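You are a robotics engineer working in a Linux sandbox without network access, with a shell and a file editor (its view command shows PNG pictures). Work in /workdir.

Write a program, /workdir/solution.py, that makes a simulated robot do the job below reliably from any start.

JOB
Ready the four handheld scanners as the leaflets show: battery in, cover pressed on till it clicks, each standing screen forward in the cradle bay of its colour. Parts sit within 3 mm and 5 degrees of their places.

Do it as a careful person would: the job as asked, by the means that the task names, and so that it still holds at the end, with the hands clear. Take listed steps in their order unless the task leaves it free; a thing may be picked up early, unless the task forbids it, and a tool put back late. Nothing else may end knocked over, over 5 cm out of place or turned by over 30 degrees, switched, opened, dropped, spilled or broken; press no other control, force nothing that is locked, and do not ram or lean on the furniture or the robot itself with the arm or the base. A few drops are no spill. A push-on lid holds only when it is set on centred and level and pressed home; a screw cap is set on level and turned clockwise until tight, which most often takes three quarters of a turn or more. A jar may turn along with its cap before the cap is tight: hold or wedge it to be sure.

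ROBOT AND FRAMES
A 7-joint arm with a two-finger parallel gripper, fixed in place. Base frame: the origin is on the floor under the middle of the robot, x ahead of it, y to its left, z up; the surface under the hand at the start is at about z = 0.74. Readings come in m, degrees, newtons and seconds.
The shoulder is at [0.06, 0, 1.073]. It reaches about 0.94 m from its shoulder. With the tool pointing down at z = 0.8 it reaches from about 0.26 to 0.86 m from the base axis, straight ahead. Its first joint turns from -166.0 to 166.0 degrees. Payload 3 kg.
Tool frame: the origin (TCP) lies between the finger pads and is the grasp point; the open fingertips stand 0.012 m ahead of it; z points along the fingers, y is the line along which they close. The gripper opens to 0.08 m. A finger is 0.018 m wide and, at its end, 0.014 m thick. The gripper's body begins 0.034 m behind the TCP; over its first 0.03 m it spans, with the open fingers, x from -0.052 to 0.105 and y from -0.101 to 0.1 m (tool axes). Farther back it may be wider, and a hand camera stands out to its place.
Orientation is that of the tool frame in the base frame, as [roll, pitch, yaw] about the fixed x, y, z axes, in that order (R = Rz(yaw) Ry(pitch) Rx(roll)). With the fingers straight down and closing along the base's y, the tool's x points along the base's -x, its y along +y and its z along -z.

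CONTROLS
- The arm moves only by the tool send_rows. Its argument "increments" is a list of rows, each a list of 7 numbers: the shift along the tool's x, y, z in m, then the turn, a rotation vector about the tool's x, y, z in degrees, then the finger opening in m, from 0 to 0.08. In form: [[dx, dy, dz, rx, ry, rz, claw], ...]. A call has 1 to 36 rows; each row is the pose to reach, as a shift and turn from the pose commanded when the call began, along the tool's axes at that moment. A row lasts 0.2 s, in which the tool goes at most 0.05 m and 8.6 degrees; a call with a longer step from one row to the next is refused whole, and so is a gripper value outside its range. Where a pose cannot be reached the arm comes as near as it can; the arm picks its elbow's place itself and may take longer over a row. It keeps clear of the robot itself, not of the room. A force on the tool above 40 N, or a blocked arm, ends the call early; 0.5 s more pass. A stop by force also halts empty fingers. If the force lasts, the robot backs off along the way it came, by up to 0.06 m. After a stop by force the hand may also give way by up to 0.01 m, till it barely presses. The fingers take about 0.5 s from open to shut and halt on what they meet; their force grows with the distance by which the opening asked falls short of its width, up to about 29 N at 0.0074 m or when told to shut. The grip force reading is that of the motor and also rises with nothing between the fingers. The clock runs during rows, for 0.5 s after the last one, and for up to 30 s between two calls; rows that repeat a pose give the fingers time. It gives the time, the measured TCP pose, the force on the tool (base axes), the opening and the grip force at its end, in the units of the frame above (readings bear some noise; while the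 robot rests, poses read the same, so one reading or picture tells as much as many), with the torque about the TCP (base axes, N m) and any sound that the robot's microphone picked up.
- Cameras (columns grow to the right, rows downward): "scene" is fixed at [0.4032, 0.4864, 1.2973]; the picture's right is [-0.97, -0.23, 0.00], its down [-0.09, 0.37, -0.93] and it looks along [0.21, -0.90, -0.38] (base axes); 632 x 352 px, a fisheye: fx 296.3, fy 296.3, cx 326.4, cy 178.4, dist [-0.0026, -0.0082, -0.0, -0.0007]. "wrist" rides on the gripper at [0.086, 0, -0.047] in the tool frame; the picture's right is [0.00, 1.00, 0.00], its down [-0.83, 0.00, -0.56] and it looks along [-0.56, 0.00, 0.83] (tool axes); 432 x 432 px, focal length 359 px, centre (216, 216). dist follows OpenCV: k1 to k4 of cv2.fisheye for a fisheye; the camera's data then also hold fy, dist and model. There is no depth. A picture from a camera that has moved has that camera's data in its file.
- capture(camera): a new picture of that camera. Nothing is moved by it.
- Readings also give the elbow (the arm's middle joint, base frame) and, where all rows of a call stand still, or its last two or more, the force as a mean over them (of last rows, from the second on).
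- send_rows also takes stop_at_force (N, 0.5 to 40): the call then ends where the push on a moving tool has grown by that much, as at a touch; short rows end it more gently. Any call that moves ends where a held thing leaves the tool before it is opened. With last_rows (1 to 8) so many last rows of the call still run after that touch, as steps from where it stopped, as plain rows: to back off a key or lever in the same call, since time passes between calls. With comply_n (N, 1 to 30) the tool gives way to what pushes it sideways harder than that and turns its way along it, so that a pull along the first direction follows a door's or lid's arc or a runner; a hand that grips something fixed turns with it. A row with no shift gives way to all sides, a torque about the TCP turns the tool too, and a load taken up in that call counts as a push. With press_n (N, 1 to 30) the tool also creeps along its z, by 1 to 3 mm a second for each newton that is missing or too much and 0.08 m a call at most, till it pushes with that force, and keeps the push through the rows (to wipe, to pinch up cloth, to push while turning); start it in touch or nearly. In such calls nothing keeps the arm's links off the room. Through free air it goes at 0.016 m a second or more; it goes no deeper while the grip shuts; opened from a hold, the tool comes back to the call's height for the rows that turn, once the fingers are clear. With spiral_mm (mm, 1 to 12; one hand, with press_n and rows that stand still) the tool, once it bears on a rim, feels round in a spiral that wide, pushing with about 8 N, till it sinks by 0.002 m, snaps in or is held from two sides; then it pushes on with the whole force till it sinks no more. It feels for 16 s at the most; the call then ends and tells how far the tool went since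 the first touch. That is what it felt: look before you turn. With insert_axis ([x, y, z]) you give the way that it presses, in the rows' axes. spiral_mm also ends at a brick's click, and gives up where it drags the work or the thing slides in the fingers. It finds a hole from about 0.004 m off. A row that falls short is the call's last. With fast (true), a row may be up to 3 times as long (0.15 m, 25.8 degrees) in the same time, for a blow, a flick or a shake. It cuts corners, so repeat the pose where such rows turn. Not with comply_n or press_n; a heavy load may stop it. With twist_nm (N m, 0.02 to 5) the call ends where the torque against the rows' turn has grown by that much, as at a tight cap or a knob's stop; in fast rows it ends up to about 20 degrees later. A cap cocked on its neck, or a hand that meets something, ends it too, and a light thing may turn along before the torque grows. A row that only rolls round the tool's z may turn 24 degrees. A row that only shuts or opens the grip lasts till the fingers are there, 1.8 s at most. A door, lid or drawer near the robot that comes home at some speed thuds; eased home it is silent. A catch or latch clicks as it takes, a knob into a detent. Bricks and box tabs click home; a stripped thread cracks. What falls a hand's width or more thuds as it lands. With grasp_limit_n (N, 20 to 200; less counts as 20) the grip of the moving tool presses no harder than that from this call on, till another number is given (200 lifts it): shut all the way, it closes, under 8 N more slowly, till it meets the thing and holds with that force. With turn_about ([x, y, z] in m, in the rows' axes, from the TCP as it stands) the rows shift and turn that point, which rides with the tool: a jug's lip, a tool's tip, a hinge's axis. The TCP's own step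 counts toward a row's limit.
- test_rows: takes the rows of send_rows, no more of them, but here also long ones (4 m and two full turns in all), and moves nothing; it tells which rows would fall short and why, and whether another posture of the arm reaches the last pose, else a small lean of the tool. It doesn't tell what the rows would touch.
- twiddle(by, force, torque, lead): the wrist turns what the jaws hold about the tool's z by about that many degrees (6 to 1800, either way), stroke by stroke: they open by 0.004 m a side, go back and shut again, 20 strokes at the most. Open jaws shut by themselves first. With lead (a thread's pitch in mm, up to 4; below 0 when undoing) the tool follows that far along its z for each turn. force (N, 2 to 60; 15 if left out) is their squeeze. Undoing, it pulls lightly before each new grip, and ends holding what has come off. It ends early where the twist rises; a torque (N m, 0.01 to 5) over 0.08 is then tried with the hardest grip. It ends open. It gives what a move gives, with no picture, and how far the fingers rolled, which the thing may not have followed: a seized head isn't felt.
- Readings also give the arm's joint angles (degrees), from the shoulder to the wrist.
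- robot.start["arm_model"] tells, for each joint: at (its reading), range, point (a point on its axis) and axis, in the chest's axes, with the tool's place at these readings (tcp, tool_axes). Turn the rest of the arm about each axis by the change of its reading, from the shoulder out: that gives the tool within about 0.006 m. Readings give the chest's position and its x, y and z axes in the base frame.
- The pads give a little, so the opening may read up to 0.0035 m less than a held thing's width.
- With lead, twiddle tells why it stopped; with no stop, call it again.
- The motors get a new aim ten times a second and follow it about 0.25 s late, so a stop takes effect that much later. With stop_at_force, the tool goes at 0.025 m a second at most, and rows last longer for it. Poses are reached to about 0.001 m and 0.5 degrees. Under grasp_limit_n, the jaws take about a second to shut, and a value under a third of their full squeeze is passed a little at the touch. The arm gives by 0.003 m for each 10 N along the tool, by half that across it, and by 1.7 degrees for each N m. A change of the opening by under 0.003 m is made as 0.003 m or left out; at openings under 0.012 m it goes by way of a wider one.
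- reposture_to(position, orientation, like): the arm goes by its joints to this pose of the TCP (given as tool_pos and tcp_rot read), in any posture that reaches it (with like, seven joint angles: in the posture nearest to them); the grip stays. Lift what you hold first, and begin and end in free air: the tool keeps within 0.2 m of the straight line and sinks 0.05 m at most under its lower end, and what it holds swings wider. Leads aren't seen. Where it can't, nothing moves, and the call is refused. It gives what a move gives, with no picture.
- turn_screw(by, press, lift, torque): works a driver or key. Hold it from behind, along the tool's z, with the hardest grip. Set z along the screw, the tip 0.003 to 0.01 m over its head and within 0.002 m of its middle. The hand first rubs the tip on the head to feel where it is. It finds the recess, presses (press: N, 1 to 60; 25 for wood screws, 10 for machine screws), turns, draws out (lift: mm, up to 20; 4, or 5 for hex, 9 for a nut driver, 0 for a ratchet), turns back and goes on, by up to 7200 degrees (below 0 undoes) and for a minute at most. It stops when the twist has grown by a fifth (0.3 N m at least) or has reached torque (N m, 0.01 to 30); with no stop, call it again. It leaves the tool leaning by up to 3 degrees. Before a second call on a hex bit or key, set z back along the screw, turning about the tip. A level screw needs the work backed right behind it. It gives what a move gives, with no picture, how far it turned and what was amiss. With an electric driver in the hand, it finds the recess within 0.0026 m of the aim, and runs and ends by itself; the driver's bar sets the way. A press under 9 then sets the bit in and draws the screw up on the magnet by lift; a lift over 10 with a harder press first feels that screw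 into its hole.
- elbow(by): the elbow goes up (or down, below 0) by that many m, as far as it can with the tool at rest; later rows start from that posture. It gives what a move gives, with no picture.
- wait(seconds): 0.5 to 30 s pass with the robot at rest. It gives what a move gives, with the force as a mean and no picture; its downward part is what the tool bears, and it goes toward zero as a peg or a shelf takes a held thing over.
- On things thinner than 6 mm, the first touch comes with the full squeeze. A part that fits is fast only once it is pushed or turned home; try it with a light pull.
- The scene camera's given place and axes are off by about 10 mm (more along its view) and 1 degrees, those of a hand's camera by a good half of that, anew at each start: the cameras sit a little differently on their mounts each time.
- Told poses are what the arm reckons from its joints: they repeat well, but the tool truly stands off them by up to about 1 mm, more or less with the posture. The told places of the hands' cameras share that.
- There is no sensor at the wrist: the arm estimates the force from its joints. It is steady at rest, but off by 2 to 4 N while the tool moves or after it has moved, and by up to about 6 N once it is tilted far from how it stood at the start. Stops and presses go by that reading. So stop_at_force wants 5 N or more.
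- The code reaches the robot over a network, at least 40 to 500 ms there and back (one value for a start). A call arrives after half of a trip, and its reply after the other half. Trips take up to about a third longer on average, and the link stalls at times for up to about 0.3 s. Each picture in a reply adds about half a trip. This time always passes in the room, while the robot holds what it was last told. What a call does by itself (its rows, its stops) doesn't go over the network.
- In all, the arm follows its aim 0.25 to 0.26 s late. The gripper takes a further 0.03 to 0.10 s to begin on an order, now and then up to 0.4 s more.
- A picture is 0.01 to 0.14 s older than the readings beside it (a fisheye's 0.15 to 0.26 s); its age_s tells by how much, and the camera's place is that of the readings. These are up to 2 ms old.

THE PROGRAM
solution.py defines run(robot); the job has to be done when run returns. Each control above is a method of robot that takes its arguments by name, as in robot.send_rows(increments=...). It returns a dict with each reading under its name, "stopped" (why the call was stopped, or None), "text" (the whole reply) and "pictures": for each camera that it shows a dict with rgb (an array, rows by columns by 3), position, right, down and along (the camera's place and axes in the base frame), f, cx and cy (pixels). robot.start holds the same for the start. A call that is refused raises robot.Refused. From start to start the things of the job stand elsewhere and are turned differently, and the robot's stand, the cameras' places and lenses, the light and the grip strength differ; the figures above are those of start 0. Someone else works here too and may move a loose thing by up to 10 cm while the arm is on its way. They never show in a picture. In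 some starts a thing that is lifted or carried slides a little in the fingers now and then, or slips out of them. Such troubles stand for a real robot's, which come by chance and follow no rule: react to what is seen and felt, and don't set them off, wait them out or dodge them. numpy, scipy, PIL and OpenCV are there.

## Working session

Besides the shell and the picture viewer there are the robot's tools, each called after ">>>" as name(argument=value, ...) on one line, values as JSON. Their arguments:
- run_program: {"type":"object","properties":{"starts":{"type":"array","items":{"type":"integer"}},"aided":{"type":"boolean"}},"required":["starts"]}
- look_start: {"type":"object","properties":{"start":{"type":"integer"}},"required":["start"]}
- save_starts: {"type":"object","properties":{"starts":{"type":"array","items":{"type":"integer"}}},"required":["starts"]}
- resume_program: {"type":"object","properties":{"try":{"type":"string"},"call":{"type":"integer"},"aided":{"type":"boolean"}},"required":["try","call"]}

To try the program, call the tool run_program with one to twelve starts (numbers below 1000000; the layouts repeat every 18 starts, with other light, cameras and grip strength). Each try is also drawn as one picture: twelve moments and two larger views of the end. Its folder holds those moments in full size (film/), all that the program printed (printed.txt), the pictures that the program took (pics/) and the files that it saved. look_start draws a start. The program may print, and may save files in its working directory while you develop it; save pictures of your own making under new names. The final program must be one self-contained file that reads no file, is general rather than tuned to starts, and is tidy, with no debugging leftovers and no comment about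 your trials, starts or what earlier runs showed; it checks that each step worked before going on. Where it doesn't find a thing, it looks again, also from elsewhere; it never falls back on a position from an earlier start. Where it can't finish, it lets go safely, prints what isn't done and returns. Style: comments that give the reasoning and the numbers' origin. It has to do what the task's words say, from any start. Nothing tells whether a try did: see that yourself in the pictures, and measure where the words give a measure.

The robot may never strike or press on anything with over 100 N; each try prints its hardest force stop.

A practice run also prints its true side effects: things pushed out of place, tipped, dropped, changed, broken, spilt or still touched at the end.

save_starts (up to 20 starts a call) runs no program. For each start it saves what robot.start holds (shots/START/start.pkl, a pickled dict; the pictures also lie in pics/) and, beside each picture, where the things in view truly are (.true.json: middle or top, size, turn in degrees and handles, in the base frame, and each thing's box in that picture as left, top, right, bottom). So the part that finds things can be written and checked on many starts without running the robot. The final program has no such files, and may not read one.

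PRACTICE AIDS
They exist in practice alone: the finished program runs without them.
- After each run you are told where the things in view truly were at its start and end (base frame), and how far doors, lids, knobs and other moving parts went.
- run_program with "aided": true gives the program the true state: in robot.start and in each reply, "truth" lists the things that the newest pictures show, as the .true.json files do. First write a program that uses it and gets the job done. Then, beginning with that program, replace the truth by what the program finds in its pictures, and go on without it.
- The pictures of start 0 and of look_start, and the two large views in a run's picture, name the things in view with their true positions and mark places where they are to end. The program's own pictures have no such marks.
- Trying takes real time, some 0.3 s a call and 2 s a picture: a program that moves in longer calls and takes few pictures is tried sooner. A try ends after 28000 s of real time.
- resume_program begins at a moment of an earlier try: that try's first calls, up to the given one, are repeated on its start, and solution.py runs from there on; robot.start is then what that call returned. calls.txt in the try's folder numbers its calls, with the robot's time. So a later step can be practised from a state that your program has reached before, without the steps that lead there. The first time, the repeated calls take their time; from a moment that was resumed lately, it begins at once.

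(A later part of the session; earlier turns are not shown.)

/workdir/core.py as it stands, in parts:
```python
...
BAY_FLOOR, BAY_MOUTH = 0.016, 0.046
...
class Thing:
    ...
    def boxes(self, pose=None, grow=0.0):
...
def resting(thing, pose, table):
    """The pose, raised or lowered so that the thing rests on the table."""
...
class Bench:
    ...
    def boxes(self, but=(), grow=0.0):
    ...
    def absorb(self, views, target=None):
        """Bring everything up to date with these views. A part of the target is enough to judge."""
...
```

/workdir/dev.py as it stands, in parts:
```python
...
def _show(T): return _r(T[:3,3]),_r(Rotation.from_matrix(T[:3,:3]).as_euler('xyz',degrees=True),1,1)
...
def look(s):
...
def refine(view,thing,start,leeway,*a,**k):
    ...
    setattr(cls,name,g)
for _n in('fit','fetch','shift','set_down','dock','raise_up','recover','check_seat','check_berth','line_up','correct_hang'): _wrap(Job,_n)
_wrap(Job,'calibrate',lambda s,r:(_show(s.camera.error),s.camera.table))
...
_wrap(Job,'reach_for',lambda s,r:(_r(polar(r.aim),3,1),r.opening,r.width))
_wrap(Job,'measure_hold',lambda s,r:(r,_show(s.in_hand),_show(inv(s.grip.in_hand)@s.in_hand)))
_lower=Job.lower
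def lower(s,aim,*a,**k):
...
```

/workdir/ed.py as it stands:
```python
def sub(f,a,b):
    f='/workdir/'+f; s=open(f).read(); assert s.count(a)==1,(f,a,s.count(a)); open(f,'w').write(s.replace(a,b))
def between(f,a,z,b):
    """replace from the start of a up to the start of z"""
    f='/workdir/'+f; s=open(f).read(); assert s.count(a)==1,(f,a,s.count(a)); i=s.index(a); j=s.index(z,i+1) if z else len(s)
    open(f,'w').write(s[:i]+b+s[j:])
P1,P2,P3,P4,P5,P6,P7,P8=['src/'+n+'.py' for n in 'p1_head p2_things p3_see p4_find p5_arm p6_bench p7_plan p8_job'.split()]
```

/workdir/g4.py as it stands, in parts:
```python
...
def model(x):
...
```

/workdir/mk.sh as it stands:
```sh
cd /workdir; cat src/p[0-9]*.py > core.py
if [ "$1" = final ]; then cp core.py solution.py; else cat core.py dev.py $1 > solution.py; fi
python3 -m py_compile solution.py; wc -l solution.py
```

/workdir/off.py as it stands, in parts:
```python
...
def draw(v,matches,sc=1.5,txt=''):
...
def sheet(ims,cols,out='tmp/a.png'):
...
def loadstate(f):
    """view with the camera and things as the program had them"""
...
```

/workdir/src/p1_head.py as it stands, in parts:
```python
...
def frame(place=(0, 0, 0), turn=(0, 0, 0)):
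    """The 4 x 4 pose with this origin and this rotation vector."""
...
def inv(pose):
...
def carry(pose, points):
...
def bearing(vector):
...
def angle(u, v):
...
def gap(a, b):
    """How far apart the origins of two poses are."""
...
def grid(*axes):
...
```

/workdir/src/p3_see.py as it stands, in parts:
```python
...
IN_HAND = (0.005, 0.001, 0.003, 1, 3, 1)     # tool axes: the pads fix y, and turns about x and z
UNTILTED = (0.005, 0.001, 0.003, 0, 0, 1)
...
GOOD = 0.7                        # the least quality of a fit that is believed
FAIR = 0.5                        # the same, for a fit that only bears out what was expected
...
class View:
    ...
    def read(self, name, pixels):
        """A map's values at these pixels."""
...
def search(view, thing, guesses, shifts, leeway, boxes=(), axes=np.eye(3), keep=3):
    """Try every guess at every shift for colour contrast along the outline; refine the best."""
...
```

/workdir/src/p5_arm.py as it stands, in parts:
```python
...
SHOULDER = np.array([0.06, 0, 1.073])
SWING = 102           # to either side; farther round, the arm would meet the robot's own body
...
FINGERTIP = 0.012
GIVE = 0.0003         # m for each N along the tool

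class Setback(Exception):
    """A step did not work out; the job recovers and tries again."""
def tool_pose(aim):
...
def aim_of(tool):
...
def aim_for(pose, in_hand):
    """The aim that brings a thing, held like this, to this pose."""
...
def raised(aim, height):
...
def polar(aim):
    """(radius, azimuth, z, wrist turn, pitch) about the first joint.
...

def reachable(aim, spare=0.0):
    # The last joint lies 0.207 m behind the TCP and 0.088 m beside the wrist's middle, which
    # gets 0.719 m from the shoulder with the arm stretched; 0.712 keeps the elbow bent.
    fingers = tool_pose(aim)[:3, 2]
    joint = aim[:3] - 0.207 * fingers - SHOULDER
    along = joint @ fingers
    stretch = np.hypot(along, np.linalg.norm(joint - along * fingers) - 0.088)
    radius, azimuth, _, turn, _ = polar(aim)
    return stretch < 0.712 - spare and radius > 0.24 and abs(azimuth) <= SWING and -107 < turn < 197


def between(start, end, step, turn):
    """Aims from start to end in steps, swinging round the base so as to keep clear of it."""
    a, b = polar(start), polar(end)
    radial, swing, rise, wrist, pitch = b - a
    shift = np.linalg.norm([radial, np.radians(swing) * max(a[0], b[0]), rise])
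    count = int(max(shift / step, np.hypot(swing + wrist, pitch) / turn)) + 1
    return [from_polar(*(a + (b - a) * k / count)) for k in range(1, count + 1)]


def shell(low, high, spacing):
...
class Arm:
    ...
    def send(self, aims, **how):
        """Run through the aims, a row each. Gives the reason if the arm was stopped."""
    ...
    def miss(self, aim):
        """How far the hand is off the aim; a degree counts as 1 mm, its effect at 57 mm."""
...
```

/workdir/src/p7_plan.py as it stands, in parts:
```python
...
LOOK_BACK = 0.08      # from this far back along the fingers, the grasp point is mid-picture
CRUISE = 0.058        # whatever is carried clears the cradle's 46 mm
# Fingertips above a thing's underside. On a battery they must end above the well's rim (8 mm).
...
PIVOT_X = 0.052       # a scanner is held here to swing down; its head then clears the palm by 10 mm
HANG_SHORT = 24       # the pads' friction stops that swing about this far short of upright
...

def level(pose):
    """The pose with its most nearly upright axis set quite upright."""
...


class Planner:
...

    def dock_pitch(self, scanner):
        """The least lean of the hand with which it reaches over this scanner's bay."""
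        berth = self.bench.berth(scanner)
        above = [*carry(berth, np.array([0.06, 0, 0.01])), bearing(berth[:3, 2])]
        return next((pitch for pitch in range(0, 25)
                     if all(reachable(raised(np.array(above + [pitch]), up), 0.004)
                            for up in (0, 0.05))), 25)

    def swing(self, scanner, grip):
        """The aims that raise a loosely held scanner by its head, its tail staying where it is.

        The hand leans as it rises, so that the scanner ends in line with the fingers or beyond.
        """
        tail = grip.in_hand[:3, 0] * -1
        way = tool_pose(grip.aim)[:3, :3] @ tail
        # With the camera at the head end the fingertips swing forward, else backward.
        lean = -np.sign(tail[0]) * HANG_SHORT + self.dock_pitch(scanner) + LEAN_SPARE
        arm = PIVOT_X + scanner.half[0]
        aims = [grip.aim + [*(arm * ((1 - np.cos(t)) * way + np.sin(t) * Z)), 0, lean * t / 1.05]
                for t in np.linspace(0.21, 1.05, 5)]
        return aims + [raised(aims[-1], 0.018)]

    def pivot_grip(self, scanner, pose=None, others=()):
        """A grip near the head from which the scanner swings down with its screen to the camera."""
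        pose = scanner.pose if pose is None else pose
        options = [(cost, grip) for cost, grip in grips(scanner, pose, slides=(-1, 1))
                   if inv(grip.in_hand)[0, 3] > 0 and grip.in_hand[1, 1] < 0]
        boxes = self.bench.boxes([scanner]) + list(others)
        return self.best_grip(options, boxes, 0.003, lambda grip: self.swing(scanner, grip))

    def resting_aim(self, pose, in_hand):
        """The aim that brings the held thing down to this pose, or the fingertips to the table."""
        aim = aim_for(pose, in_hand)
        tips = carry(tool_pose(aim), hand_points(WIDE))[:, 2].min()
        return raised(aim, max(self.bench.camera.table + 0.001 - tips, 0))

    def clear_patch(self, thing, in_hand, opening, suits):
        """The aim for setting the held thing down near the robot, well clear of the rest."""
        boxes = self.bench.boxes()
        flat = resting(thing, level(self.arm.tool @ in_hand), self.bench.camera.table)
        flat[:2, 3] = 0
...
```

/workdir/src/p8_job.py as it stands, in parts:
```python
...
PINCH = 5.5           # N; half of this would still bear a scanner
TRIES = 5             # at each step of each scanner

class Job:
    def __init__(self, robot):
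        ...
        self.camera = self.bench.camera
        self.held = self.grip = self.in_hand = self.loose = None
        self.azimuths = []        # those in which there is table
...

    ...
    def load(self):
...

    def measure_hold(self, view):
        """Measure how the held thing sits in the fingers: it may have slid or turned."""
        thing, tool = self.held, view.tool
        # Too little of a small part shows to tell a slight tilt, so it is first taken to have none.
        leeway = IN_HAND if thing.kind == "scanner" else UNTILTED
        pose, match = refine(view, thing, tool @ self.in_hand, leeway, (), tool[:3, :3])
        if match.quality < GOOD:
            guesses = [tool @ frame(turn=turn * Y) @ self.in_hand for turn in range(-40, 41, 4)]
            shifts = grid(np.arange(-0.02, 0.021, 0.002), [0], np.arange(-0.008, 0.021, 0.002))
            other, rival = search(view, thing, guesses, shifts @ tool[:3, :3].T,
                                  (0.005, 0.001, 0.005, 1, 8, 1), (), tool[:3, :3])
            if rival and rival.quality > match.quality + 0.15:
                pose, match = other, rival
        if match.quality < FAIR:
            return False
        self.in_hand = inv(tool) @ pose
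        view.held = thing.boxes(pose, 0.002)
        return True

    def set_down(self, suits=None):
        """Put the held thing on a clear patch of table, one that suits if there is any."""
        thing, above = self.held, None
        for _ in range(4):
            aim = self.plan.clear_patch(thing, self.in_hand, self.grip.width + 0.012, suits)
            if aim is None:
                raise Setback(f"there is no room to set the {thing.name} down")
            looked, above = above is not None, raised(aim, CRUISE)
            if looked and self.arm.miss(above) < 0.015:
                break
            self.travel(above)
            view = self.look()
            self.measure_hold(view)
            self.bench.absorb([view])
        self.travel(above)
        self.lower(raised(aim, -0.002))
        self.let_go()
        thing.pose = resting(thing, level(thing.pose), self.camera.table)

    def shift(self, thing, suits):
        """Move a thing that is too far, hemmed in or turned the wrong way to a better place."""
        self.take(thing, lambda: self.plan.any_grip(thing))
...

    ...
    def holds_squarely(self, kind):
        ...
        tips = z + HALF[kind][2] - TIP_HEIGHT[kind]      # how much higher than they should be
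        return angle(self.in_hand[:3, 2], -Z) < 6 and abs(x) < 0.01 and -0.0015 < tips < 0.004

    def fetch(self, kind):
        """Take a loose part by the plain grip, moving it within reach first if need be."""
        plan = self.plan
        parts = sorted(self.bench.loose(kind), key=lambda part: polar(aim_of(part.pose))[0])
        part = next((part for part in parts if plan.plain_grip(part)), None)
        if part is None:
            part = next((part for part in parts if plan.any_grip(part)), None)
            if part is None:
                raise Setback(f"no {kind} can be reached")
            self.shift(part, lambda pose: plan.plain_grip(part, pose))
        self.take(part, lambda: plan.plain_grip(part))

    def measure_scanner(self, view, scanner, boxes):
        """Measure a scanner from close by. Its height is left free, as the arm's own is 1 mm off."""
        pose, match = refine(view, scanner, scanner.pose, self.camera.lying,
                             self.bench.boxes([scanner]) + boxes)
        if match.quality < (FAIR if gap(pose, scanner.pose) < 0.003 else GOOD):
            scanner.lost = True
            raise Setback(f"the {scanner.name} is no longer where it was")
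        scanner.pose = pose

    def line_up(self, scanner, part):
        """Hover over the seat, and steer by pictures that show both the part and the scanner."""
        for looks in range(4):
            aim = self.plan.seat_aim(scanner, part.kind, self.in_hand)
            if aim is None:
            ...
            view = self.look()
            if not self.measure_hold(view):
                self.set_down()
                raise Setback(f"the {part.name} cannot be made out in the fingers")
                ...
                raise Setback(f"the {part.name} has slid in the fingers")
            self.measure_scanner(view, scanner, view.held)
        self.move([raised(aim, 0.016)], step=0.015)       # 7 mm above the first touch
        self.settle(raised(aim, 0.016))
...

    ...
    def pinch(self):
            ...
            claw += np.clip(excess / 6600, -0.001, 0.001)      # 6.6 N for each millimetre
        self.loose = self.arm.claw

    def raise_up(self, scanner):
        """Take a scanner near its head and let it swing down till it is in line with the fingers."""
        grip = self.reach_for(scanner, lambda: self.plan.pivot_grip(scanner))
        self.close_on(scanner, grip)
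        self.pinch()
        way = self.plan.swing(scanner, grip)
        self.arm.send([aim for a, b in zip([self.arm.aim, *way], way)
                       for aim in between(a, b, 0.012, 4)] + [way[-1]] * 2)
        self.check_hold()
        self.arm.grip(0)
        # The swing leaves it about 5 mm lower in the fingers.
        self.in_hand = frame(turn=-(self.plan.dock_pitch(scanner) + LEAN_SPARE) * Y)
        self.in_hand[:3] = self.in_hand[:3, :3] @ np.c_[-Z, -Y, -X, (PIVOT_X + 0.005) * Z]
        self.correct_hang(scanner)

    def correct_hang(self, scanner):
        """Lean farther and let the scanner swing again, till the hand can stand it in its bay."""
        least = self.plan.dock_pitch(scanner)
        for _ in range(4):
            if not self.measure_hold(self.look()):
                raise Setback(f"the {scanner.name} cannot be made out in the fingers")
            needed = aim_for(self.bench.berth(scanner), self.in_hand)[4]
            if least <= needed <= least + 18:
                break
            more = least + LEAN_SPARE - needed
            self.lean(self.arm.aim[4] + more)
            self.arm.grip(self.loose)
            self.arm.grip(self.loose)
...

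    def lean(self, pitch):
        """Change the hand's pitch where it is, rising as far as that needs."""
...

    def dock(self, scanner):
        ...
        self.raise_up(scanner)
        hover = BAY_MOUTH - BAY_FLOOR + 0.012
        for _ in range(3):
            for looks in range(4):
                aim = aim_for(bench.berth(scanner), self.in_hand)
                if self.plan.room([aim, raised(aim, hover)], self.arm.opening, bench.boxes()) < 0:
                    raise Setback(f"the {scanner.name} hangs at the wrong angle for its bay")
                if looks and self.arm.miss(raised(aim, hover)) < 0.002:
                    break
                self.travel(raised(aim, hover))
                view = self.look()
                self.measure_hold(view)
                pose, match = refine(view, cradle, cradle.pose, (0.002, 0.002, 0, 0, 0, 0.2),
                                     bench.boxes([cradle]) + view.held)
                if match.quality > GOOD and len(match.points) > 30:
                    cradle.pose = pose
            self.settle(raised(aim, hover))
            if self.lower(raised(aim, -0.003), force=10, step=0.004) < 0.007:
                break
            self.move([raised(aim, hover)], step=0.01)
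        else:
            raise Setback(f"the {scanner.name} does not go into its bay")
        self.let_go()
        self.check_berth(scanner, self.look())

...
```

```bash
cd /workdir && grep -h "?? HELD" runs/01[45]*/log.txt | grep -v scanner | cut -c1-120 | head -30; grep -h SETBACK runs/01[45]*/log.txt | sort | uniq -c | sort -rn | cut -c1-150; grep -n "left the tool" runs/01[45]*/log.txt | cut -c1-110
```

```text
  ?? HELD cover truly off by [-1.8, -0.0, 3.0] tilt 0 vs 0
  ?? HELD battery truly off by [-1.2, -0.5, -15.1] tilt 28 vs 0
  ?? HELD battery truly off by [-7.4, 0.1, -12.7] tilt 39 vs 0
  ?? HELD battery truly off by [-8.5, 1.0, -17.5] tilt 51 vs 1
  ?? HELD cover truly off by [-3.0, -0.9, 2.1] tilt 1 vs 0
  ?? HELD battery truly off by [-0.2, -1.4, -1.7] tilt 8 vs 0
  ?? HELD battery truly off by [-0.5, -2.1, 3.8] tilt 4 vs 0
     12 !! SETBACK the arm does not get to its aim
      8 !! SETBACK the battery has slid in the fingers
      3 !! SETBACK the white scanner is no longer where it was
      3 !! SETBACK the battery slipped out of the fingers
      2 !! SETBACK there is no way to take the white scanner
      2 !! SETBACK the yellow scanner is no longer where it was
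      2 !! SETBACK the yellow scanner hangs at the wrong angle for its bay
      2 !! SETBACK the white scanner cannot be made out in the fingers
      2 !! SETBACK the battery is no longer where it was
      1 !! SETBACK the yellow scanner slipped out of the fingers
      1 !! SETBACK the yellow scanner cannot be made out in the fingers
      1 !! SETBACK the red scanner hangs at the wrong angle for its bay
      1 !! SETBACK the fingers met something beside the cover
      1 !! SETBACK the fingers did not get the battery
      1 !! SETBACK the cover is no longer where it was
      1 !! SETBACK the cover has slid in the fingers
runs/015_start5/log.txt:137:   c96 send 4  t 167.2 [311.1, 705.5, 820.3] F [-1.1, -1.1, 0.5] o 0.0 25.6 q [62,
runs/015_start7/log.txt:214:   c129 send 18  t 204.5 [346.8, 684.6, 820.9] F [0.3, -0.3, -1.5] o 0.0 16.7 q [6
runs/015_start7/log.txt:262:   c152 send 4  t 243.3 [239.7, 814.7, 816.3] F [-0.2, -1.5, -0.9] o 0.0 17.0 q [7
runs/015_start7/log.txt:526:   c296 send 19  t 480.6 [547.9, 237.6, 805.6] F [0.1, -0.4, -1.1] o 0.0531 0.1 q 
```

```bash
cd /workdir && grep -l "tilt 28 vs 0" runs/01[45]*/log.txt; r=$(dirname $(grep -l "tilt 28 vs 0" runs/015*/log.txt | head -1)); python3 seg.py $r "tilt 28 vs 0" -16; python3 seg.py $r "tilt 28 vs 0" 44 | tail -43
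```

```text
runs/015_start3/log.txt
REACH_FOR battery
c80 send 20  [702.7,501.9,836.1] F [-0.4,-0.6,0.9] o 0.08 0 q [30,59,11,67,-3,38,-24]
LOOK v028 c81
c82 send 2  [702.6,501.8,836] F [-0.2,-0.5,1.4] o 0.052 0.1 q [30,59,11,68,-3,37,-23]
c83 send 18 {saf: 7} [715,523.3,759.4] F [0.2,0.3,2] o 0.052 0.2 q [33,76,10,46,-4,41,-23]
-> lower [-0.2,-0,0.8] [-0.12,0]
-> reach_for ([0.839,38.616,0.759,20.769,18],(0.052),(0.038))
c84 send 2  [715,523.4,759.5] F [0.3,0.1,1.9] o 0.0375 24.5 q [33,76,10,46,-4,41,-23]
c85 send 4  [715.1,523.4,818] F [-0.2,0.9,-0.1] o 0.0375 25.1 q [32,68,11,54,-4,42,-22]
SET_DOWN
c86 send 13  [527.8,270.2,816.8] F [-0.5,-0.3,-0.9] o 0.0375 24.7 q [31,24,0,140,4,-1,-4]
LOOK v029 c87
fit measure_hold battery q 0.49 seen 0.56 d ([0.3,-0.6,-1.1],[-0,0,0.1]) (T,blue batt,[0.3,-0.2,0.5],120,0)
hand True ([4.7,0.7,25.6],[179.8,-46.3,-179.7])
c88 send 11  [514.7,261.2,856.8] F [2.2,0.5,1.3] o 0.0375 25.2 q [111,51,-69,140,144,34,-101]
LOOK v030 c89
?? HELD battery truly off by [-1.2,-0.5,-15.1] tilt 28 vs 0
fit measure_hold battery q 0.74 seen 0.94 d ([2.5,0.7,-0.4],[-0.1,-0,0.1]) (T,blue batt,[10.2,7.3,-11.7],120,28)
hand True ([3.3,1.4,27.6],[179.8,-46.3,-179.8])
c90 send 4  [513.5,260.2,857.1] F [1.7,0.4,0.7] o 0.0375 24.7 q [111,51,-70,140,145,34,-102]
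c91 send 14 {saf: 7} [513.1,259.7,796.7] F [0.6,1,2.6] o 0.0375 24.7 q [106,60,-62,138,154,38,-104]
-> lower [0.1,-0.2,0.1] [0.08,0.16]
c92 send 2  [513.1,259.8,796.7] F [0.6,1,3.5] o 0.0505 0.1 q [106,60,-62,138,154,38,-104]
c93 send 4  [462.8,230,851.3] F [2.2,0.3,0.7] o 0.0505 0 q [120,50,-73,150,150,37,-106]
REACH_FOR battery
c94 send 12  [527.7,269.8,842.2] F [-2.3,1,1.9] o 0.08 0 q [95,46,-65,125,59,50,-38]
LOOK v031 c95
fit contradicted battery q 0.30 seen 1.00 d ([0.2,-4.7,-0.6],[0,-0,4.3]) (T,blue batt,[-6.7,-6.1,0.8],124,0)
!! SETBACK the battery is no longer where it was
RECOVER
c96 send 2  [527.6,269.9,842.2] F [-2.3,1.1,1.9] o 0.08 0 q [95,46,-65,125,59,50,-38]
-> seek
FIT white scanner battery
REACH_FOR battery
c98 send 4  [537.5,271.3,842.3] F [-0.2,-1.1,-0.2] o 0.08 0 q [42,22,-12,127,9,31,-11]
LOOK v032 c99
c100 send 2  [538,271.5,842.4] F [0.1,-1.1,-0.3] o 0.052 0 q [42,22,-12,127,9,31,-11]
c101 send 17 {saf: 7} [538.1,271,762.6] F [-0.7,0.1,1.6] o 0.052 0.2 q [39,33,-8,125,12,23,-13]
-> lower [0.4,-0.5,0.2] [-0.03,0]
-> reach_for ([0.549,29.61,0.762,4.424,0],(0.052),(0.038))
c102 send 2  [538,271,762.6] F [-0.7,0.1,1.5] o 0.0372 25.2 q [39,33,-8,125,12,23,-13]
c103 send 4  [537.9,271,820.7] F [-0.5,0.4,-1.2] o 0.0372 24.4 q [41,25,-11,127,10,29,-11]
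LINE_UP white scanner battery
c104 send 11  [609.5,130.6,818.7] F [-1.6,1.1,0] o 0.0372 25.2 q [16,27,-2,124,2,30,-75]
LOOK v033 c105
fit measure_hold battery q 1.00 seen 0.48 d ([-1.1,-0.6,-0.4],[-0,0,0]) (T,blue batt,[0.1,-0.6,0.3],178,0)
hand True ([1.1,-0.6,13.4],[180,-0,180])
fit measure_scanner white scanner q 0.99 seen 0.39 d ([0.4,0.6,0.6],[0,0,-0]) (T,white han,[0.4,0.4,1.5],-2,0)
c106 send 3  [608.5,132.6,795.6] F [-0.7,0.3,0.4] o 0.0372 25.3 q [16,30,-2,123,1,27,-75]
c107 send 8 {saf: 7} [608.3,132.6,778.8] F [-0.6,1.3,3.3] o 0.0372 25.3 q [15,32,-1,123,2,25,-75]
-> lower [0.3,0.4,1.4] [0.27,-0.1]
LOOK v034 c108
fit measure_scanner white scanner q 0.91 seen 0.32 d ([-0.1,-0.1,-0.4],[0,0,-0]) (T,white han,[0.6,0.2,1.1],-2,0)
c109 send 2  [608.1,132.6,778.7] F [-0.8,1.2,0.4] o 0.0503 0.1 q [15,32,-1,123,2,25,-75]
c110 send 4  [607.7,132.5,858.8] F [-0.6,1.2,-0.9] o 0.0503 0.1 q [17,21,-3,125,2,34,-76]
CHECK_SEAT white scanner battery
LOOK v035 c111
fit measure_scanner white scanner q 1.00 seen 0.77 d ([0.2,-0.1,-0.1],[0,0,0.1]) (T,white han,[0.7,0.4,1],-2,0)
fit check_seat battery q 0.91 seen 0.80 d ([0.6,-0.3,-0.8],[-0.1,-0.2,0.3]) (T,blue batt,[1.1,-0.3,0.7],178,0)
FIT yellow scanner cover
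```

```bash
cd /workdir && for f in runs/01[45]*/log.txt; do grep -B6 "has slid" $f | grep -E "fit measure_hold|-> measure_hold|HELD" | sed -E 's/-> measure_hold \((\w+), (\([^)]*\)), .*/hand \1 \2/; s/, /,/g' | cut -c1-130 | sed "s/^/${f:5:10}/"; done | head -40; grep -h "fit measure_hold [bc]" runs/015*/log.txt | awk '{print $3,$5}' | sort -k2 -n | head -14 | tr '\n' ';'
```

```text
014_start3    fit measure_hold battery q 0.54 seen 0.84 d ([-0.4,-0.1,-0.5],[-0.2,-0.2,-0.0]) ('T','blue batt',[0.5,-0.0,-1.5],112.0,6)
014_start3  hand True ([-2.5,-0.6,14.7],[-179.6,-6.2,179.7])
014_start3    fit measure_hold battery q 0.75 seen 0.86 d ([0.2,-0.2,-0.2],[-0.0,0.9,0.0]) ('T','blue batt',[0.4,0.3,-1.4],90.0,5)
014_start3  hand True ([0.7,-0.3,15.1],[-180.0,-6.6,179.7])
014_start3    fit measure_hold battery q 0.76 seen 0.74 d ([-0.2,0.3,0.1],[0.1,0.7,0.1]) ('T','blue batt',[0.2,0.7,-1.2],90.0,6)
014_start3  hand True ([0.6,0.2,15.0],[-179.9,-6.4,179.7])
014_start3    fit measure_hold battery q 0.75 seen 0.76 d ([0.3,0.1,-0.2],[0.3,0.3,0.1]) ('T','blue batt',[0.6,0.3,-1.1],90.0,6)
014_start3  hand True ([0.1,-0.2,14.6],[-179.6,-6.2,179.7])
014_start3    fit measure_hold battery q 0.74 seen 0.72 d ([0.1,-0.2,-0.3],[0.2,0.7,0.1]) ('T','blue batt',[0.5,0.5,-1.4],90.0,6)
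014_start3  hand True ([0.8,-0.0,15.1],[-179.6,-6.4,179.9])
014_start3    fit measure_hold battery q 0.76 seen 0.74 d ([0.1,-0.2,-0.2],[0.1,0.5,-0.1]) ('T','blue batt',[0.7,0.4,-1.1],90.0,6)
014_start3  hand True ([0.3,-0.2,14.9],[-179.9,-6.0,179.9])
015_start4    fit measure_hold battery q 0.53 seen 0.48 d ([-0.4,0.1,-0.2],[-0.0,0.0,0.8]) ('T','blue batt',[-0.8,-0.5,0.2],124.0,0)
015_start4  hand True ([6.3,-0.0,26.7],[179.5,-39.0,179.9])
015_start6    fit measure_hold cover q 0.92 seen 0.48 d ([-0.0,-0.2,1.7],[0.0,0.0,0.0]) ('T','black bat',[-1.5,-0.6,-0.1],75.0,0)
015_start6  hand True ([0.0,-0.2,6.3],[180.0,-0.0,180.0])
015_start7    fit measure_hold battery q 0.60 seen 0.66 d ([-0.9,1.0,0.2],[0.0,0.0,-0.0]) ('T','blue batt',[-1.0,1.0,1.1],-44.0,0)
015_start7  hand True ([0.9,0.9,15.7],[179.9,-7.9,-179.9])
battery 0.48;battery 0.49;battery 0.53;cover 0.59;battery 0.60;battery 0.60;battery 0.60;battery 0.60;battery 0.60;battery 0.63;battery 0.63;battery 0.64;battery 0.65;battery 0.65;
```

```bash
cd /workdir && grep -c "does not get to" runs/01[45]*/log.txt; python3 seg.py runs/015_start5 "does not get to" -14; echo; python3 seg.py runs/015_start2 "does not get to" -12
```

```text
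runs/014_start1/log.txt:0
runs/014_start2/log.txt:1
runs/014_start3/log.txt:9
runs/014_start4/log.txt:1
runs/015_start2/log.txt:0
runs/015_start3/log.txt:0
runs/015_start4/log.txt:0
runs/015_start5/log.txt:1
runs/015_start6/log.txt:0
runs/015_start7/log.txt:0
hand False ([-42,-0,-21.2],[179.9,-27.6,0])
!! SETBACK the yellow scanner cannot be made out in the fingers
RECOVER
c266 send 2  [425.7,440.5,895.2] F [-1.3,0,-2.4] o 0.056 31.7 q [38,23,12,145,0,-32,-7]
-> seek
DOCK yellow scanner
RAISE_UP yellow scanner
REACH_FOR yellow scanner
SET_DOWN
c267 send 6  [425.1,440.1,895.4] F [-1.1,-0.2,-2.3] o 0.056 32.3 q [38,23,12,145,0,-32,-7] [OOR: row 1 (row 1: joint 6 at its end (1 is at the shoulder); short by 0.024 m
c268 send 4  [424.4,439.6,895.6] F [-0.7,0.3,-2.4] o 0.056 32.6 q [38,23,12,145,0,-32,-7] [OOR: row 1 (row 1: joint 6 at its end (1 is at the shoulder); short by 0.024 m 
c269 send 4  [424.4,438,896] F [-0.4,0.1,-2.3] o 0.056 32.3 q [38,22,12,145,0,-32,-7] [OOR: row 1 (row 1: joint 6 at its end (1 is at the shoulder); short by 0.024 m and 
c270 send 9  [327.8,323.2,1020.5] F [-0.6,0.4,-2] o 0.056 32.6 q [38,-22,-1,171,-43,-18,30]
c271 repo 0 {position: [0.3286163373583253,0.32287035061181807,1.0209115019755048],orientation: [179.99999999999997,0,-126.4853024567565],like: [(50.24078053947628),-19,0
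!! SETBACK the arm does not get to its aim
Traceback (most recent call last):
  File "/workdir/seg.py", line 11, in <module>
    i=idx[int(sys.argv[4]) if len(sys.argv)>4 else 0]; n=int(sys.argv[3])
      ~~~^^^^^^^^^^^^^^^^^^^^^^^^^^^^^^^^^^^^^^^^^^^^
IndexError: list index out of range
```

```bash
cd /workdir && cat > tmp/e.py <<'EOF'
import sys; sys.path.insert(0,'/workdir')
from ed import *
# arm
sub(P5,"GIVE = 0.0003         # m for each N along the tool","GIVE = 0.00047        # m for each N pressed, as measured by how far the hand sinks on opening")
between(P5,"def reachable(","def between(",'''def reachable(aim, spare=0.0):
    """Whether the arm gets there with its elbow up. The lengths are those of its arm model."""
    radius, azimuth, z, turn, pitch = polar(aim)
    fingers = tool_pose([0, 0, 0, turn, pitch])[:3, 2]
    # The last joint lies 0.207 m behind the TCP and 0.088 m beside the wrist's middle, which
    # gets 0.719 m from the shoulder with the arm stretched; 0.712 keeps the elbow bent.
    joint = np.array([radius, 0, z - SHOULDER[2]]) - 0.207 * fingers
    beside = joint - (joint @ fingers) * fingers
    wrist = joint - 0.088 * beside / np.linalg.norm(beside)
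    stretch = np.linalg.norm(wrist)
    if stretch > 0.712 - spare or radius < 0.24 or abs(azimuth) > SWING or not -107 < turn < 197:
        return False
    # The upper arm spans 0.327 m and the forearm 0.393 m, 12 degrees off its own axis. The wrist
    # bends upward by 32 degrees at the most.
    corner = np.arccos(min((stretch ** 2 + 0.393 ** 2 - 0.327 ** 2) / (2 * 0.393 * stretch), 1))
    forearm = bearing(wrist[::2]) - np.degrees(corner) - 12
    return bearing(fingers[::2]) - forearm < 28 or fingers[0] < 0


''')
# planner
between(P7,"    def dock_pitch(","    def resting_aim(",'''    def dock_pitch(self, scanner):
        """The lean of the hand that reaches over this scanner's bay, with some to spare."""
        berth = self.bench.berth(scanner)
        above = [*carry(berth, np.array([0.06, 0, 0.01])), bearing(berth[:3, 2])]
        return LEAN_SPARE + next((pitch for pitch in range(25)
                                  if all(reachable(raised(np.array(above + [pitch]), up), 0.004)
                                         for up in (0, HOVER))), 25)

    def dock_aim(self, scanner, in_hand):
        """The aim that stands a scanner, held like this, in its bay."""
        aim = aim_for(self.bench.berth(scanner), in_hand)
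        way = [aim, raised(aim, HOVER)]
        fits = self.room(way, 2 * scanner.half[1] + 0.012, self.bench.boxes()) > 0
        return aim if fits and all(reachable(aim, 0.002) for aim in way) else None

    def swing(self, scanner, grip):
        """The aims that raise a loosely held scanner by its head, its tail staying where it is.

        The hand leans as it rises, so that the scanner ends at the angle that its bay calls for.
        """
        tail = grip.in_hand[:3, 0] * -1
        way = tool_pose(grip.aim)[:3, :3] @ tail
        # With the camera at the head end the fingertips swing forward, else backward.
        lean = self.dock_pitch(scanner) - np.sign(tail[0]) * HANG_SHORT
        arm = PIVOT_X + scanner.half[0]
        aims = [grip.aim + [*(arm * ((1 - np.cos(t)) * way + np.sin(t) * Z)), 0, lean * t / 1.05]
                for t in np.linspace(0.21, 1.05, 5)]
        return aims + [raised(aims[-1], 0.018)]

    def head_grip(self, scanner, pose=None, others=()):
        """A grip near the head, with which the scanner will hang with its screen to the camera."""
        pose = scanner.pose if pose is None else pose
        if stands(pose):
            options = grips(scanner, pose, pitches=(self.dock_pitch(scanner),))
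        else:
            options = grips(scanner, pose, slides=(-1, 1))
        options = [(cost, grip) for cost, grip in options
                   if inv(grip.in_hand)[0, 3] > 0 and grip.in_hand[1, 1] < 0]
        return self.best_grip(options, self.bench.boxes([scanner]) + list(others), 0.003,
                              lambda grip: [] if stands(pose) else self.swing(scanner, grip))

''')
sub(P7,"def level(pose):",'''def stands(pose):
    return pose[2, 0] > 0.9


def level(pose):''')
sub(P7,"CRUISE = 0.058 ","HOVER = 0.042         # above its berth, a scanner's tail is 12 mm above the bay's mouth\nCRUISE = 0.058 ")
sub(P7,"self.bench.camera.table + 0.001 - tips","self.bench.camera.table + 0.002 - tips")
s=open('/workdir/'+P8).read().replace('pivot_grip','head_grip'); open('/workdir/'+P8,'w').write(s)
between(P8,"    def measure_hold(","    def shift(",'''    def measure_hold(self, view):
        """Measure how the held thing sits in the fingers: it may have slid or swung."""
        thing, tool, axes = self.held, view.tool, view.tool[:3, :3]
        # Too little of a small part shows to tell its tilt, so it is taken to have none.
        leeway, turns = (IN_HAND, range(-60, 61, 4)) if thing.kind == "scanner" else (UNTILTED, [0])
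        pose, match = refine(view, thing, tool @ self.in_hand, leeway, (), axes)
        if match.quality < GOOD:
            guesses = [tool @ frame(turn=turn * Y) @ self.in_hand for turn in turns]
            shifts = grid(np.arange(-6, 7), [0], np.arange(-2, 7)) * 0.002
            other, rival = search(view, thing, guesses, shifts @ axes.T, leeway, (), axes)
            if rival and rival.quality > max(GOOD, match.quality + 0.15):
                pose, match = other, rival
        # A part shows only three sides, one of them in the fingers' shade: less will do for it.
        if match.quality < (FAIR if thing.kind == "scanner" else 0.4):
            raise Setback(f"the {thing.name} cannot be made out in the fingers")
        self.in_hand = inv(tool) @ pose
        view.held = thing.boxes(pose, 0.002)

    def set_down(self, suits=None):
        """Put the held thing on a clear patch of table, one that suits if there is any.

        If it has tilted in the fingers, the table turns it back.
        """
        thing, above = self.held, None
        for _ in range(4):
            aim = self.plan.clear_patch(thing, self.in_hand, self.grip.width + 0.012, suits)
            if aim is None:
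                raise Setback(f"there is no room to set the {thing.name} down")
            looked, above = above is not None, raised(aim, CRUISE)
            if looked and self.arm.miss(above) < 0.015:
                break
            self.travel(above)
            self.bench.absorb([self.look()])
        self.travel(above)
        self.lower(aim)
        self.let_go()
        thing.pose = resting(thing, level(thing.pose), self.camera.table)
        self.bench.absorb([self.look()], thing)

''')
sub(P8,"-0.0015 < tips < 0.004","-0.003 < tips < 0.005")
sub(P8,'''        return angle(self.in_hand[:3, 2], -Z) < 6 and''','''        return angle(self.in_hand[:3, 2], -Z) < 4 and''')
between(P8,"    def fetch(","    def line_up(",'''    def fetch(self, kind):
        """Take a loose part by the plain grip, moving it within reach first if need be."""
        plan = self.plan
        if self.held:
            self.set_down()
        for _ in range(3):
            parts = sorted(self.bench.loose(kind), key=lambda part: polar(aim_of(part.pose))[0])
            part = next((part for part in parts if plan.plain_grip(part)), None)
            if part:
                return self.take(part, lambda: plan.plain_grip(part))
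            part = next((part for part in parts if plan.any_grip(part)), None)
            if part:
                self.shift(part, lambda pose: plan.plain_grip(part, pose))
        raise Setback(f"no {kind} can be reached")

    def measure_scanner(self, view, scanner, boxes, least=FAIR):
        """Measure a scanner from close by. Its height is left free, as the arm's own is 1 mm off."""
        pose, match = refine(view, scanner, scanner.pose, self.camera.lying,
                             self.bench.boxes([scanner]) + boxes)
        if match.quality < (least if gap(pose, scanner.pose) < 0.003 else GOOD):
            scanner.lost = True
            raise Setback(f"the {scanner.name} is no longer where it was")
        scanner.pose = pose

''')
between(P8,"            if not self.measure_hold(view):\n                self.set_down()","            self.measure_scanner(view, scanner, view.held)\n        self.move(",'''            try:
                self.measure_hold(view)
                if not self.holds_squarely(part.kind):
                    raise Setback(f"the {part.name} has slid in the fingers")
            except Setback:
                self.set_down()
                raise
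''')
sub(P8,'''            self.measure_scanner(view, scanner, view.held)
            off =''','''            # From here the hand may hide all but the lengthwise edges, which score a third at best.
            self.measure_scanner(view, scanner, view.held, 0.2)
            off =''')
between(P8,"    def raise_up(","    def lean(",'''    def raise_up(self, scanner):
        """Take a scanner near its head, and let it swing down between the pads."""
        grip = self.reach_for(scanner, lambda: self.plan.head_grip(scanner))
        self.close_on(scanner, grip)
        if stands(scanner.pose):
            return
        loose = self.pinch()
        way = self.plan.swing(scanner, grip)
        self.arm.send([aim for a, b in zip([self.arm.aim, *way], way)
                       for aim in between(a, b, 0.012, 4)] + [way[-1]] * 2)
        wanted = self.plan.dock_pitch(scanner)
        for again in (True, True, False):
            self.check_hold()
            self.arm.grip(0)
            self.in_hand = hanging(wanted)
            self.measure_hold(self.look())
            needed = aim_for(self.bench.berth(scanner), self.in_hand)[4]
            if not again or needed > wanted or self.plan.dock_aim(scanner, self.in_hand) is not None:
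                break
            # Lean by as much more as the friction held it back, and let it swing once more.
            self.lean(wanted + abs(self.arm.aim[4] - needed))
            self.arm.grip(loose)
            self.arm.grip(loose)
        # Straighten up on the spot: a wrist that has passed through straight must return that way.
        self.lean(np.clip(needed, 0, 25))

''')
sub(P8,"        self.loose = self.arm.claw\n","        return self.arm.claw\n")
sub(P8,"self.held = self.grip = self.in_hand = self.loose = None","self.held = self.grip = self.in_hand = None")
sub(P7,"def stands(pose):",'''def hanging(pitch):
    """A scanner's pose in the hand, if it is upright when the hand has this pitch.

    Swinging leaves it about 5 mm lower in the fingers than it was taken.
    """
    pose = frame((PIVOT_X + 0.005) * Z)
    pose[:3, :3] = np.transpose([-Z, -Y, -X])
    return frame(turn=pitch * Y) @ pose


def stands(pose):''')
between(P8,"        hover = BAY_MOUTH","        self.let_go()\n        self.check_berth",'''        for _ in range(3):
            for looks in range(4):
                aim = self.plan.dock_aim(scanner, self.in_hand)
                if aim is None:
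                    raise Setback(f"the {scanner.name} hangs at the wrong angle for its bay")
                if looks and self.arm.miss(raised(aim, HOVER)) < 0.002:
                    break
                self.travel(raised(aim, HOVER))
                view = self.look()
                self.measure_hold(view)
                pose, match = refine(view, cradle, cradle.pose, (0.002, 0.002, 0, 0, 0, 0.2),
                                     bench.boxes([cradle]) + view.held)
                if match.quality > GOOD and len(match.points) > 30:
                    cradle.pose = pose
            self.settle(raised(aim, HOVER))
            if self.lower(raised(aim, -0.003), force=10, step=0.004) < 0.007:
                break
            self.move([raised(aim, HOVER)], step=0.01)
        else:
            raise Setback(f"the {scanner.name} does not go into its bay")
''')
sub(P8,"TRIES = 5 ","TRIES = 6 ")
sub('dev.py',",'correct_hang'","")
sub('dev.py',"lambda s,r:(r,_show(s.in_hand)","lambda s,r:(True,_show(s.in_hand)")
EOF
python3 tmp/e.py && sh mk.sh && cat > tmp/t.py <<'EOF'
exec(open('/workdir/off.py').read())
# check the wrist-bend model against logged joints, and the hanging search against saved views
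import re
bad=0;n=0
for r in sorted(glob.glob('runs/015*')):
    for name,k,rep in pickle.load(open(r+'/calls.pkl','rb')):
        T=frame(rep['tool_pos']); T[:3,:3]=Rotation.from_euler('xyz',rep['tcp_rot'],degrees=True).as_matrix(); a=aim_of(T); n+=1
        if not reachable(a): bad+=1; print(r[-6:],np.round(polar(a),2),np.round(rep['joint angles'])) if bad<14 else 0
print(bad,n)
for r in sorted(glob.glob('runs/015*')):
    L=open(r+'/log.txt').read().split('\n'); first=False
    for i,l in enumerate(L):
        if l.startswith('CORRECT_HANG'): first=True
        m=re.match(r'  LOOK (v\d+)',l)
        if m and first:
            first=False
            v,b=loadstate(r+'/'+m[1]+'.pkl'); s=[s for s in b.scanners if s.name==v.heldname][0]
            class J: pass
            j=J(); j.held=s; j.in_hand=hanging(10); t0=time.time()
            try: Job.measure_hold(j,v)
            except Setback as e: print(e)
            p=v.tool@j.in_hand; t=[t for t in v.truth if s.colour in t['name']][0]
            print(r[-6:],s.colour,'hand %.0f'%aim_of(v.tool)[4],'p %.0f'%bearing(-j.in_hand[[2,0],0]),'err',np.round((p[:3,3]-t['centre'])*1000,1),'tilt %.0f'%angle(p[:3,2],Z),t['tilt'],'%.1fs'%(time.time()-t0))
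EOF
python3 tmp/t.py
```

```text
1701 solution.py
start3 [ 0.52 29.87  0.86  0.37 46.1 ] [ 111.   51.  -69.  140.  144.   34. -101.]
start3 [ 0.52 29.85  0.86  0.35 46.5 ] [ 111.   51.  -70.  140.  145.   34. -102.]
start3 [ 0.52 29.82  0.8   0.38 46.5 ] [ 106.   60.  -62.  138.  154.   38. -104.]
start3 [ 0.52 29.83  0.8   0.37 46.5 ] [ 106.   60.  -62.  138.  154.   38. -104.]
start3 [ 0.46 29.73  0.85  0.47 46.5 ] [ 120.   50.  -73.  150.  150.   37. -106.]
start4 [ 0.53 13.99  0.84  0.13 39.  ] [  81.   38.  -57.  134.  136.   22. -106.]
start4 [ 0.52  9.97  0.86  0.15 51.  ] [  88.   43.  -68.  140.  155.   32. -119.]
start4 [ 0.52  9.97  0.86  0.15 51.  ] [  88.   43.  -68.  140.  155.   32. -119.]
start4 [ 0.52 10.    0.8   0.12 51.  ] [  82.   51.  -59.  138.  163.   37. -119.]
start4 [ 0.52 10.    0.8   0.12 51.  ] [  82.   51.  -59.  138.  163.   37. -119.]
start4 [4.600e-01 1.008e+01 8.500e-01 4.000e-02 5.100e+01] [  97.   40.  -72.  151.  161.   35. -124.]
start5 [ 0.57 50.31  0.89  3.17 45.7 ] [ 37.  23.  12. 145.  -1. -33.  -6.]
start5 [ 0.57 50.3   0.89  3.18 45.6 ] [ 37.  23.  12. 145.  -1. -33.  -6.]
19 1590
start2 yellow hand 40 p -46 err [-10.8  51.3  54. ] tilt 5 68 0.1s
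start2 red hand 34 p 14 err [-1.4 -0.7  1.5] tilt 70 71 0.1s
start2 green hand 31 p 10 err [-0.8 -1.   1.7] tilt 69 69 0.1s
start2 white hand 31 p -45 err [ 33.7 -21.4  45.7] tilt 14 71 0.1s
start2 white hand 31 p -43 err [ 30.9 -22.8  42.1] tilt 15 68 0.1s
start3 yellow hand 29 p -51 err [-12.3  55.5  47.1] tilt 10 71 0.1s
start3 red hand 29 p 11 err [ 0.7 -0.3  0.8] tilt 72 72 0.1s
start3 green hand 29 p 11 err [-0.1 -0.5  1. ] tilt 72 72 0.1s
start3 white hand 29 p -51 err [ 17.9 -56.9  48. ] tilt 10 72 0.1s
start4 yellow hand 36 p -52 err [59.4 22.8 57.7] tilt 3 70 0.1s
start4 red hand 32 p 12 err [ 0.2 -1.2  0.3] tilt 70 70 0.1s
start4 green hand 31 p 8 err [-0.2 -0.1  0.5] tilt 67 67 0.1s
start4 white hand 32 p -51 err [26.  46.2 50.2] tilt 7 69 0.1s
start5 yellow hand 40 p -51 err [19.6 26.8 59.4] tilt 0 65 0.1s
start5 red hand 34 p 6 err [ 0.5 -0.5  0.9] tilt 61 61 0.1s
start5 green hand 31 p 9 err [ 0.7 -0.4  1.6] tilt 68 68 0.1s
the white scanner cannot be made out in the fingers
start5 white hand 31 p 10 err [ 6.2  6.4 16.3] tilt 69 67 0.1s
start6 yellow hand 29 p -51 err [ 50.9 -12.7  38. ] tilt 11 60 0.1s
the red scanner cannot be made out in the fingers
start6 red hand 29 p 10 err [ 6.8 -0.2 15.2] tilt 71 67 0.1s
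start6 green hand 29 p 5 err [-0.8 -1.5 -0.2] tilt 67 66 0.0s
start6 white hand 29 p -3 err [-0.2 -1.1  0.1] tilt 58 58 0.1s
start7 yellow hand 36 p 17 err [-0.8  0.4  2. ] tilt 71 71 0.1s
start7 red hand 32 p 13 err [-0.7  0.1  2.1] tilt 71 71 0.1s
start7 green hand 31 p -48 err [30.5 31.8 49.7] tilt 11 73 0.1s
start7 white hand 32 p -47 err [28.6 38.2 50.1] tilt 11 73 0.1s
```

```bash
cd /workdir && python3 seg.py runs/015_start2 "^RAISE_UP" 22 0 | cut -c1-140; cat > tmp/t.py <<'EOF'
exec(open('/workdir/off.py').read())
import re
ims=[]
for r,col in (('runs/015_start2','yellow'),('runs/015_start6','white'),('runs/015_start3','red')):
    L=open(r+'/log.txt').read().split('\n'); first=False
    for i,l in enumerate(L):
        if l.startswith('CORRECT_HANG '+col): first=True
        m=re.match(r'  LOOK (v\d+)',l)
        if m and first:
            v,b=loadstate(r+'/'+m[1]+'.pkl'); ims.append(draw(v,[],1.1)); break
sheet(ims,3)
EOF
python3 tmp/t.py
```

```text
RAISE_UP yellow scanner
REACH_FOR yellow scanner
c209 send 10  [336.5,335.1,835.5] F [-0.1,0.1,1.2] o 0.0798 0 q [44,9,6,150,-3,21,-48]
LOOK v055 c210
c211 send 2  [336.5,335.1,835.4] F [-0.1,0.1,1.3] o 0.0696 0 q [44,9,6,150,-3,21,-48]
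c212 send 17 {saf: 7} [337.1,334.5,755.5] F [-0.2,-0.9,1.4] o 0.0696 0.1 q [46,24,3,147,-7,9,-45]
-> lower [0,-0.2,0] [-0.22,0.1]
-> reach_for ([0.435,50.382,0.755,50.936,0],(0.0694),(0.0554))
c213 send 2  [336.9,334.6,755.6] F [-0.4,-0.7,0] o 0.0556 44.3 q [46,24,3,147,-7,10,-45]
c214 send 2  [336.9,334.6,755.6] F [-0.5,-0.9,0] o 0.0598 0.1 q [46,24,3,147,-7,10,-45]
c215 send 2  [336.9,334.6,755.6] F [0,-0.7,0.2] o 0.056 9.7 q [46,24,3,147,-7,10,-45]
c216 send 2  [336.9,334.6,755.6] F [-0.3,-0.7,0] o 0.0592 0 q [46,24,3,147,-7,10,-45]
c217 send 2  [336.9,334.6,755.6] F [-0.3,-0.8,-0.1] o 0.056 4.1 q [46,24,3,147,-7,10,-45]
c218 send 2  [336.9,334.6,755.6] F [-0.3,-0.7,-0.2] o 0.0592 0 q [46,24,3,147,-7,10,-45]
c219 send 2  [336.9,334.6,755.6] F [-0.2,-0.6,0.2] o 0.056 8.7 q [46,24,3,147,-7,10,-45]
c220 send 2  [336.9,334.6,755.6] F [-0.5,-0.8,-0.1] o 0.0592 0 q [46,24,3,147,-7,10,-45]
c221 send 2  [336.9,334.6,755.6] F [-0.4,-0.7,0] o 0.056 4.4 q [46,24,3,147,-7,10,-45]
c222 send 2  [336.9,334.5,755.6] F [-0.9,-0.5,0] o 0.0592 0.1 q [46,24,3,147,-8,9,-45]
c223 send 2  [336.8,334.5,755.5] F [-1.3,-0.5,-0.1] o 0.056 4.6 q [46,24,3,147,-8,9,-45]
c224 send 19  [324.9,397.3,882.9] F [0.7,-3.1,-1.2] o 0.056 4.5 q [-31,38,76,155,9,-5,-75]
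c225 send 2  [324.8,397.4,883] F [0.8,-3.1,-0.8] o 0.0556 43.6 q [-31,38,76,155,9,-5,-75]
CORRECT_HANG yellow scanner
```

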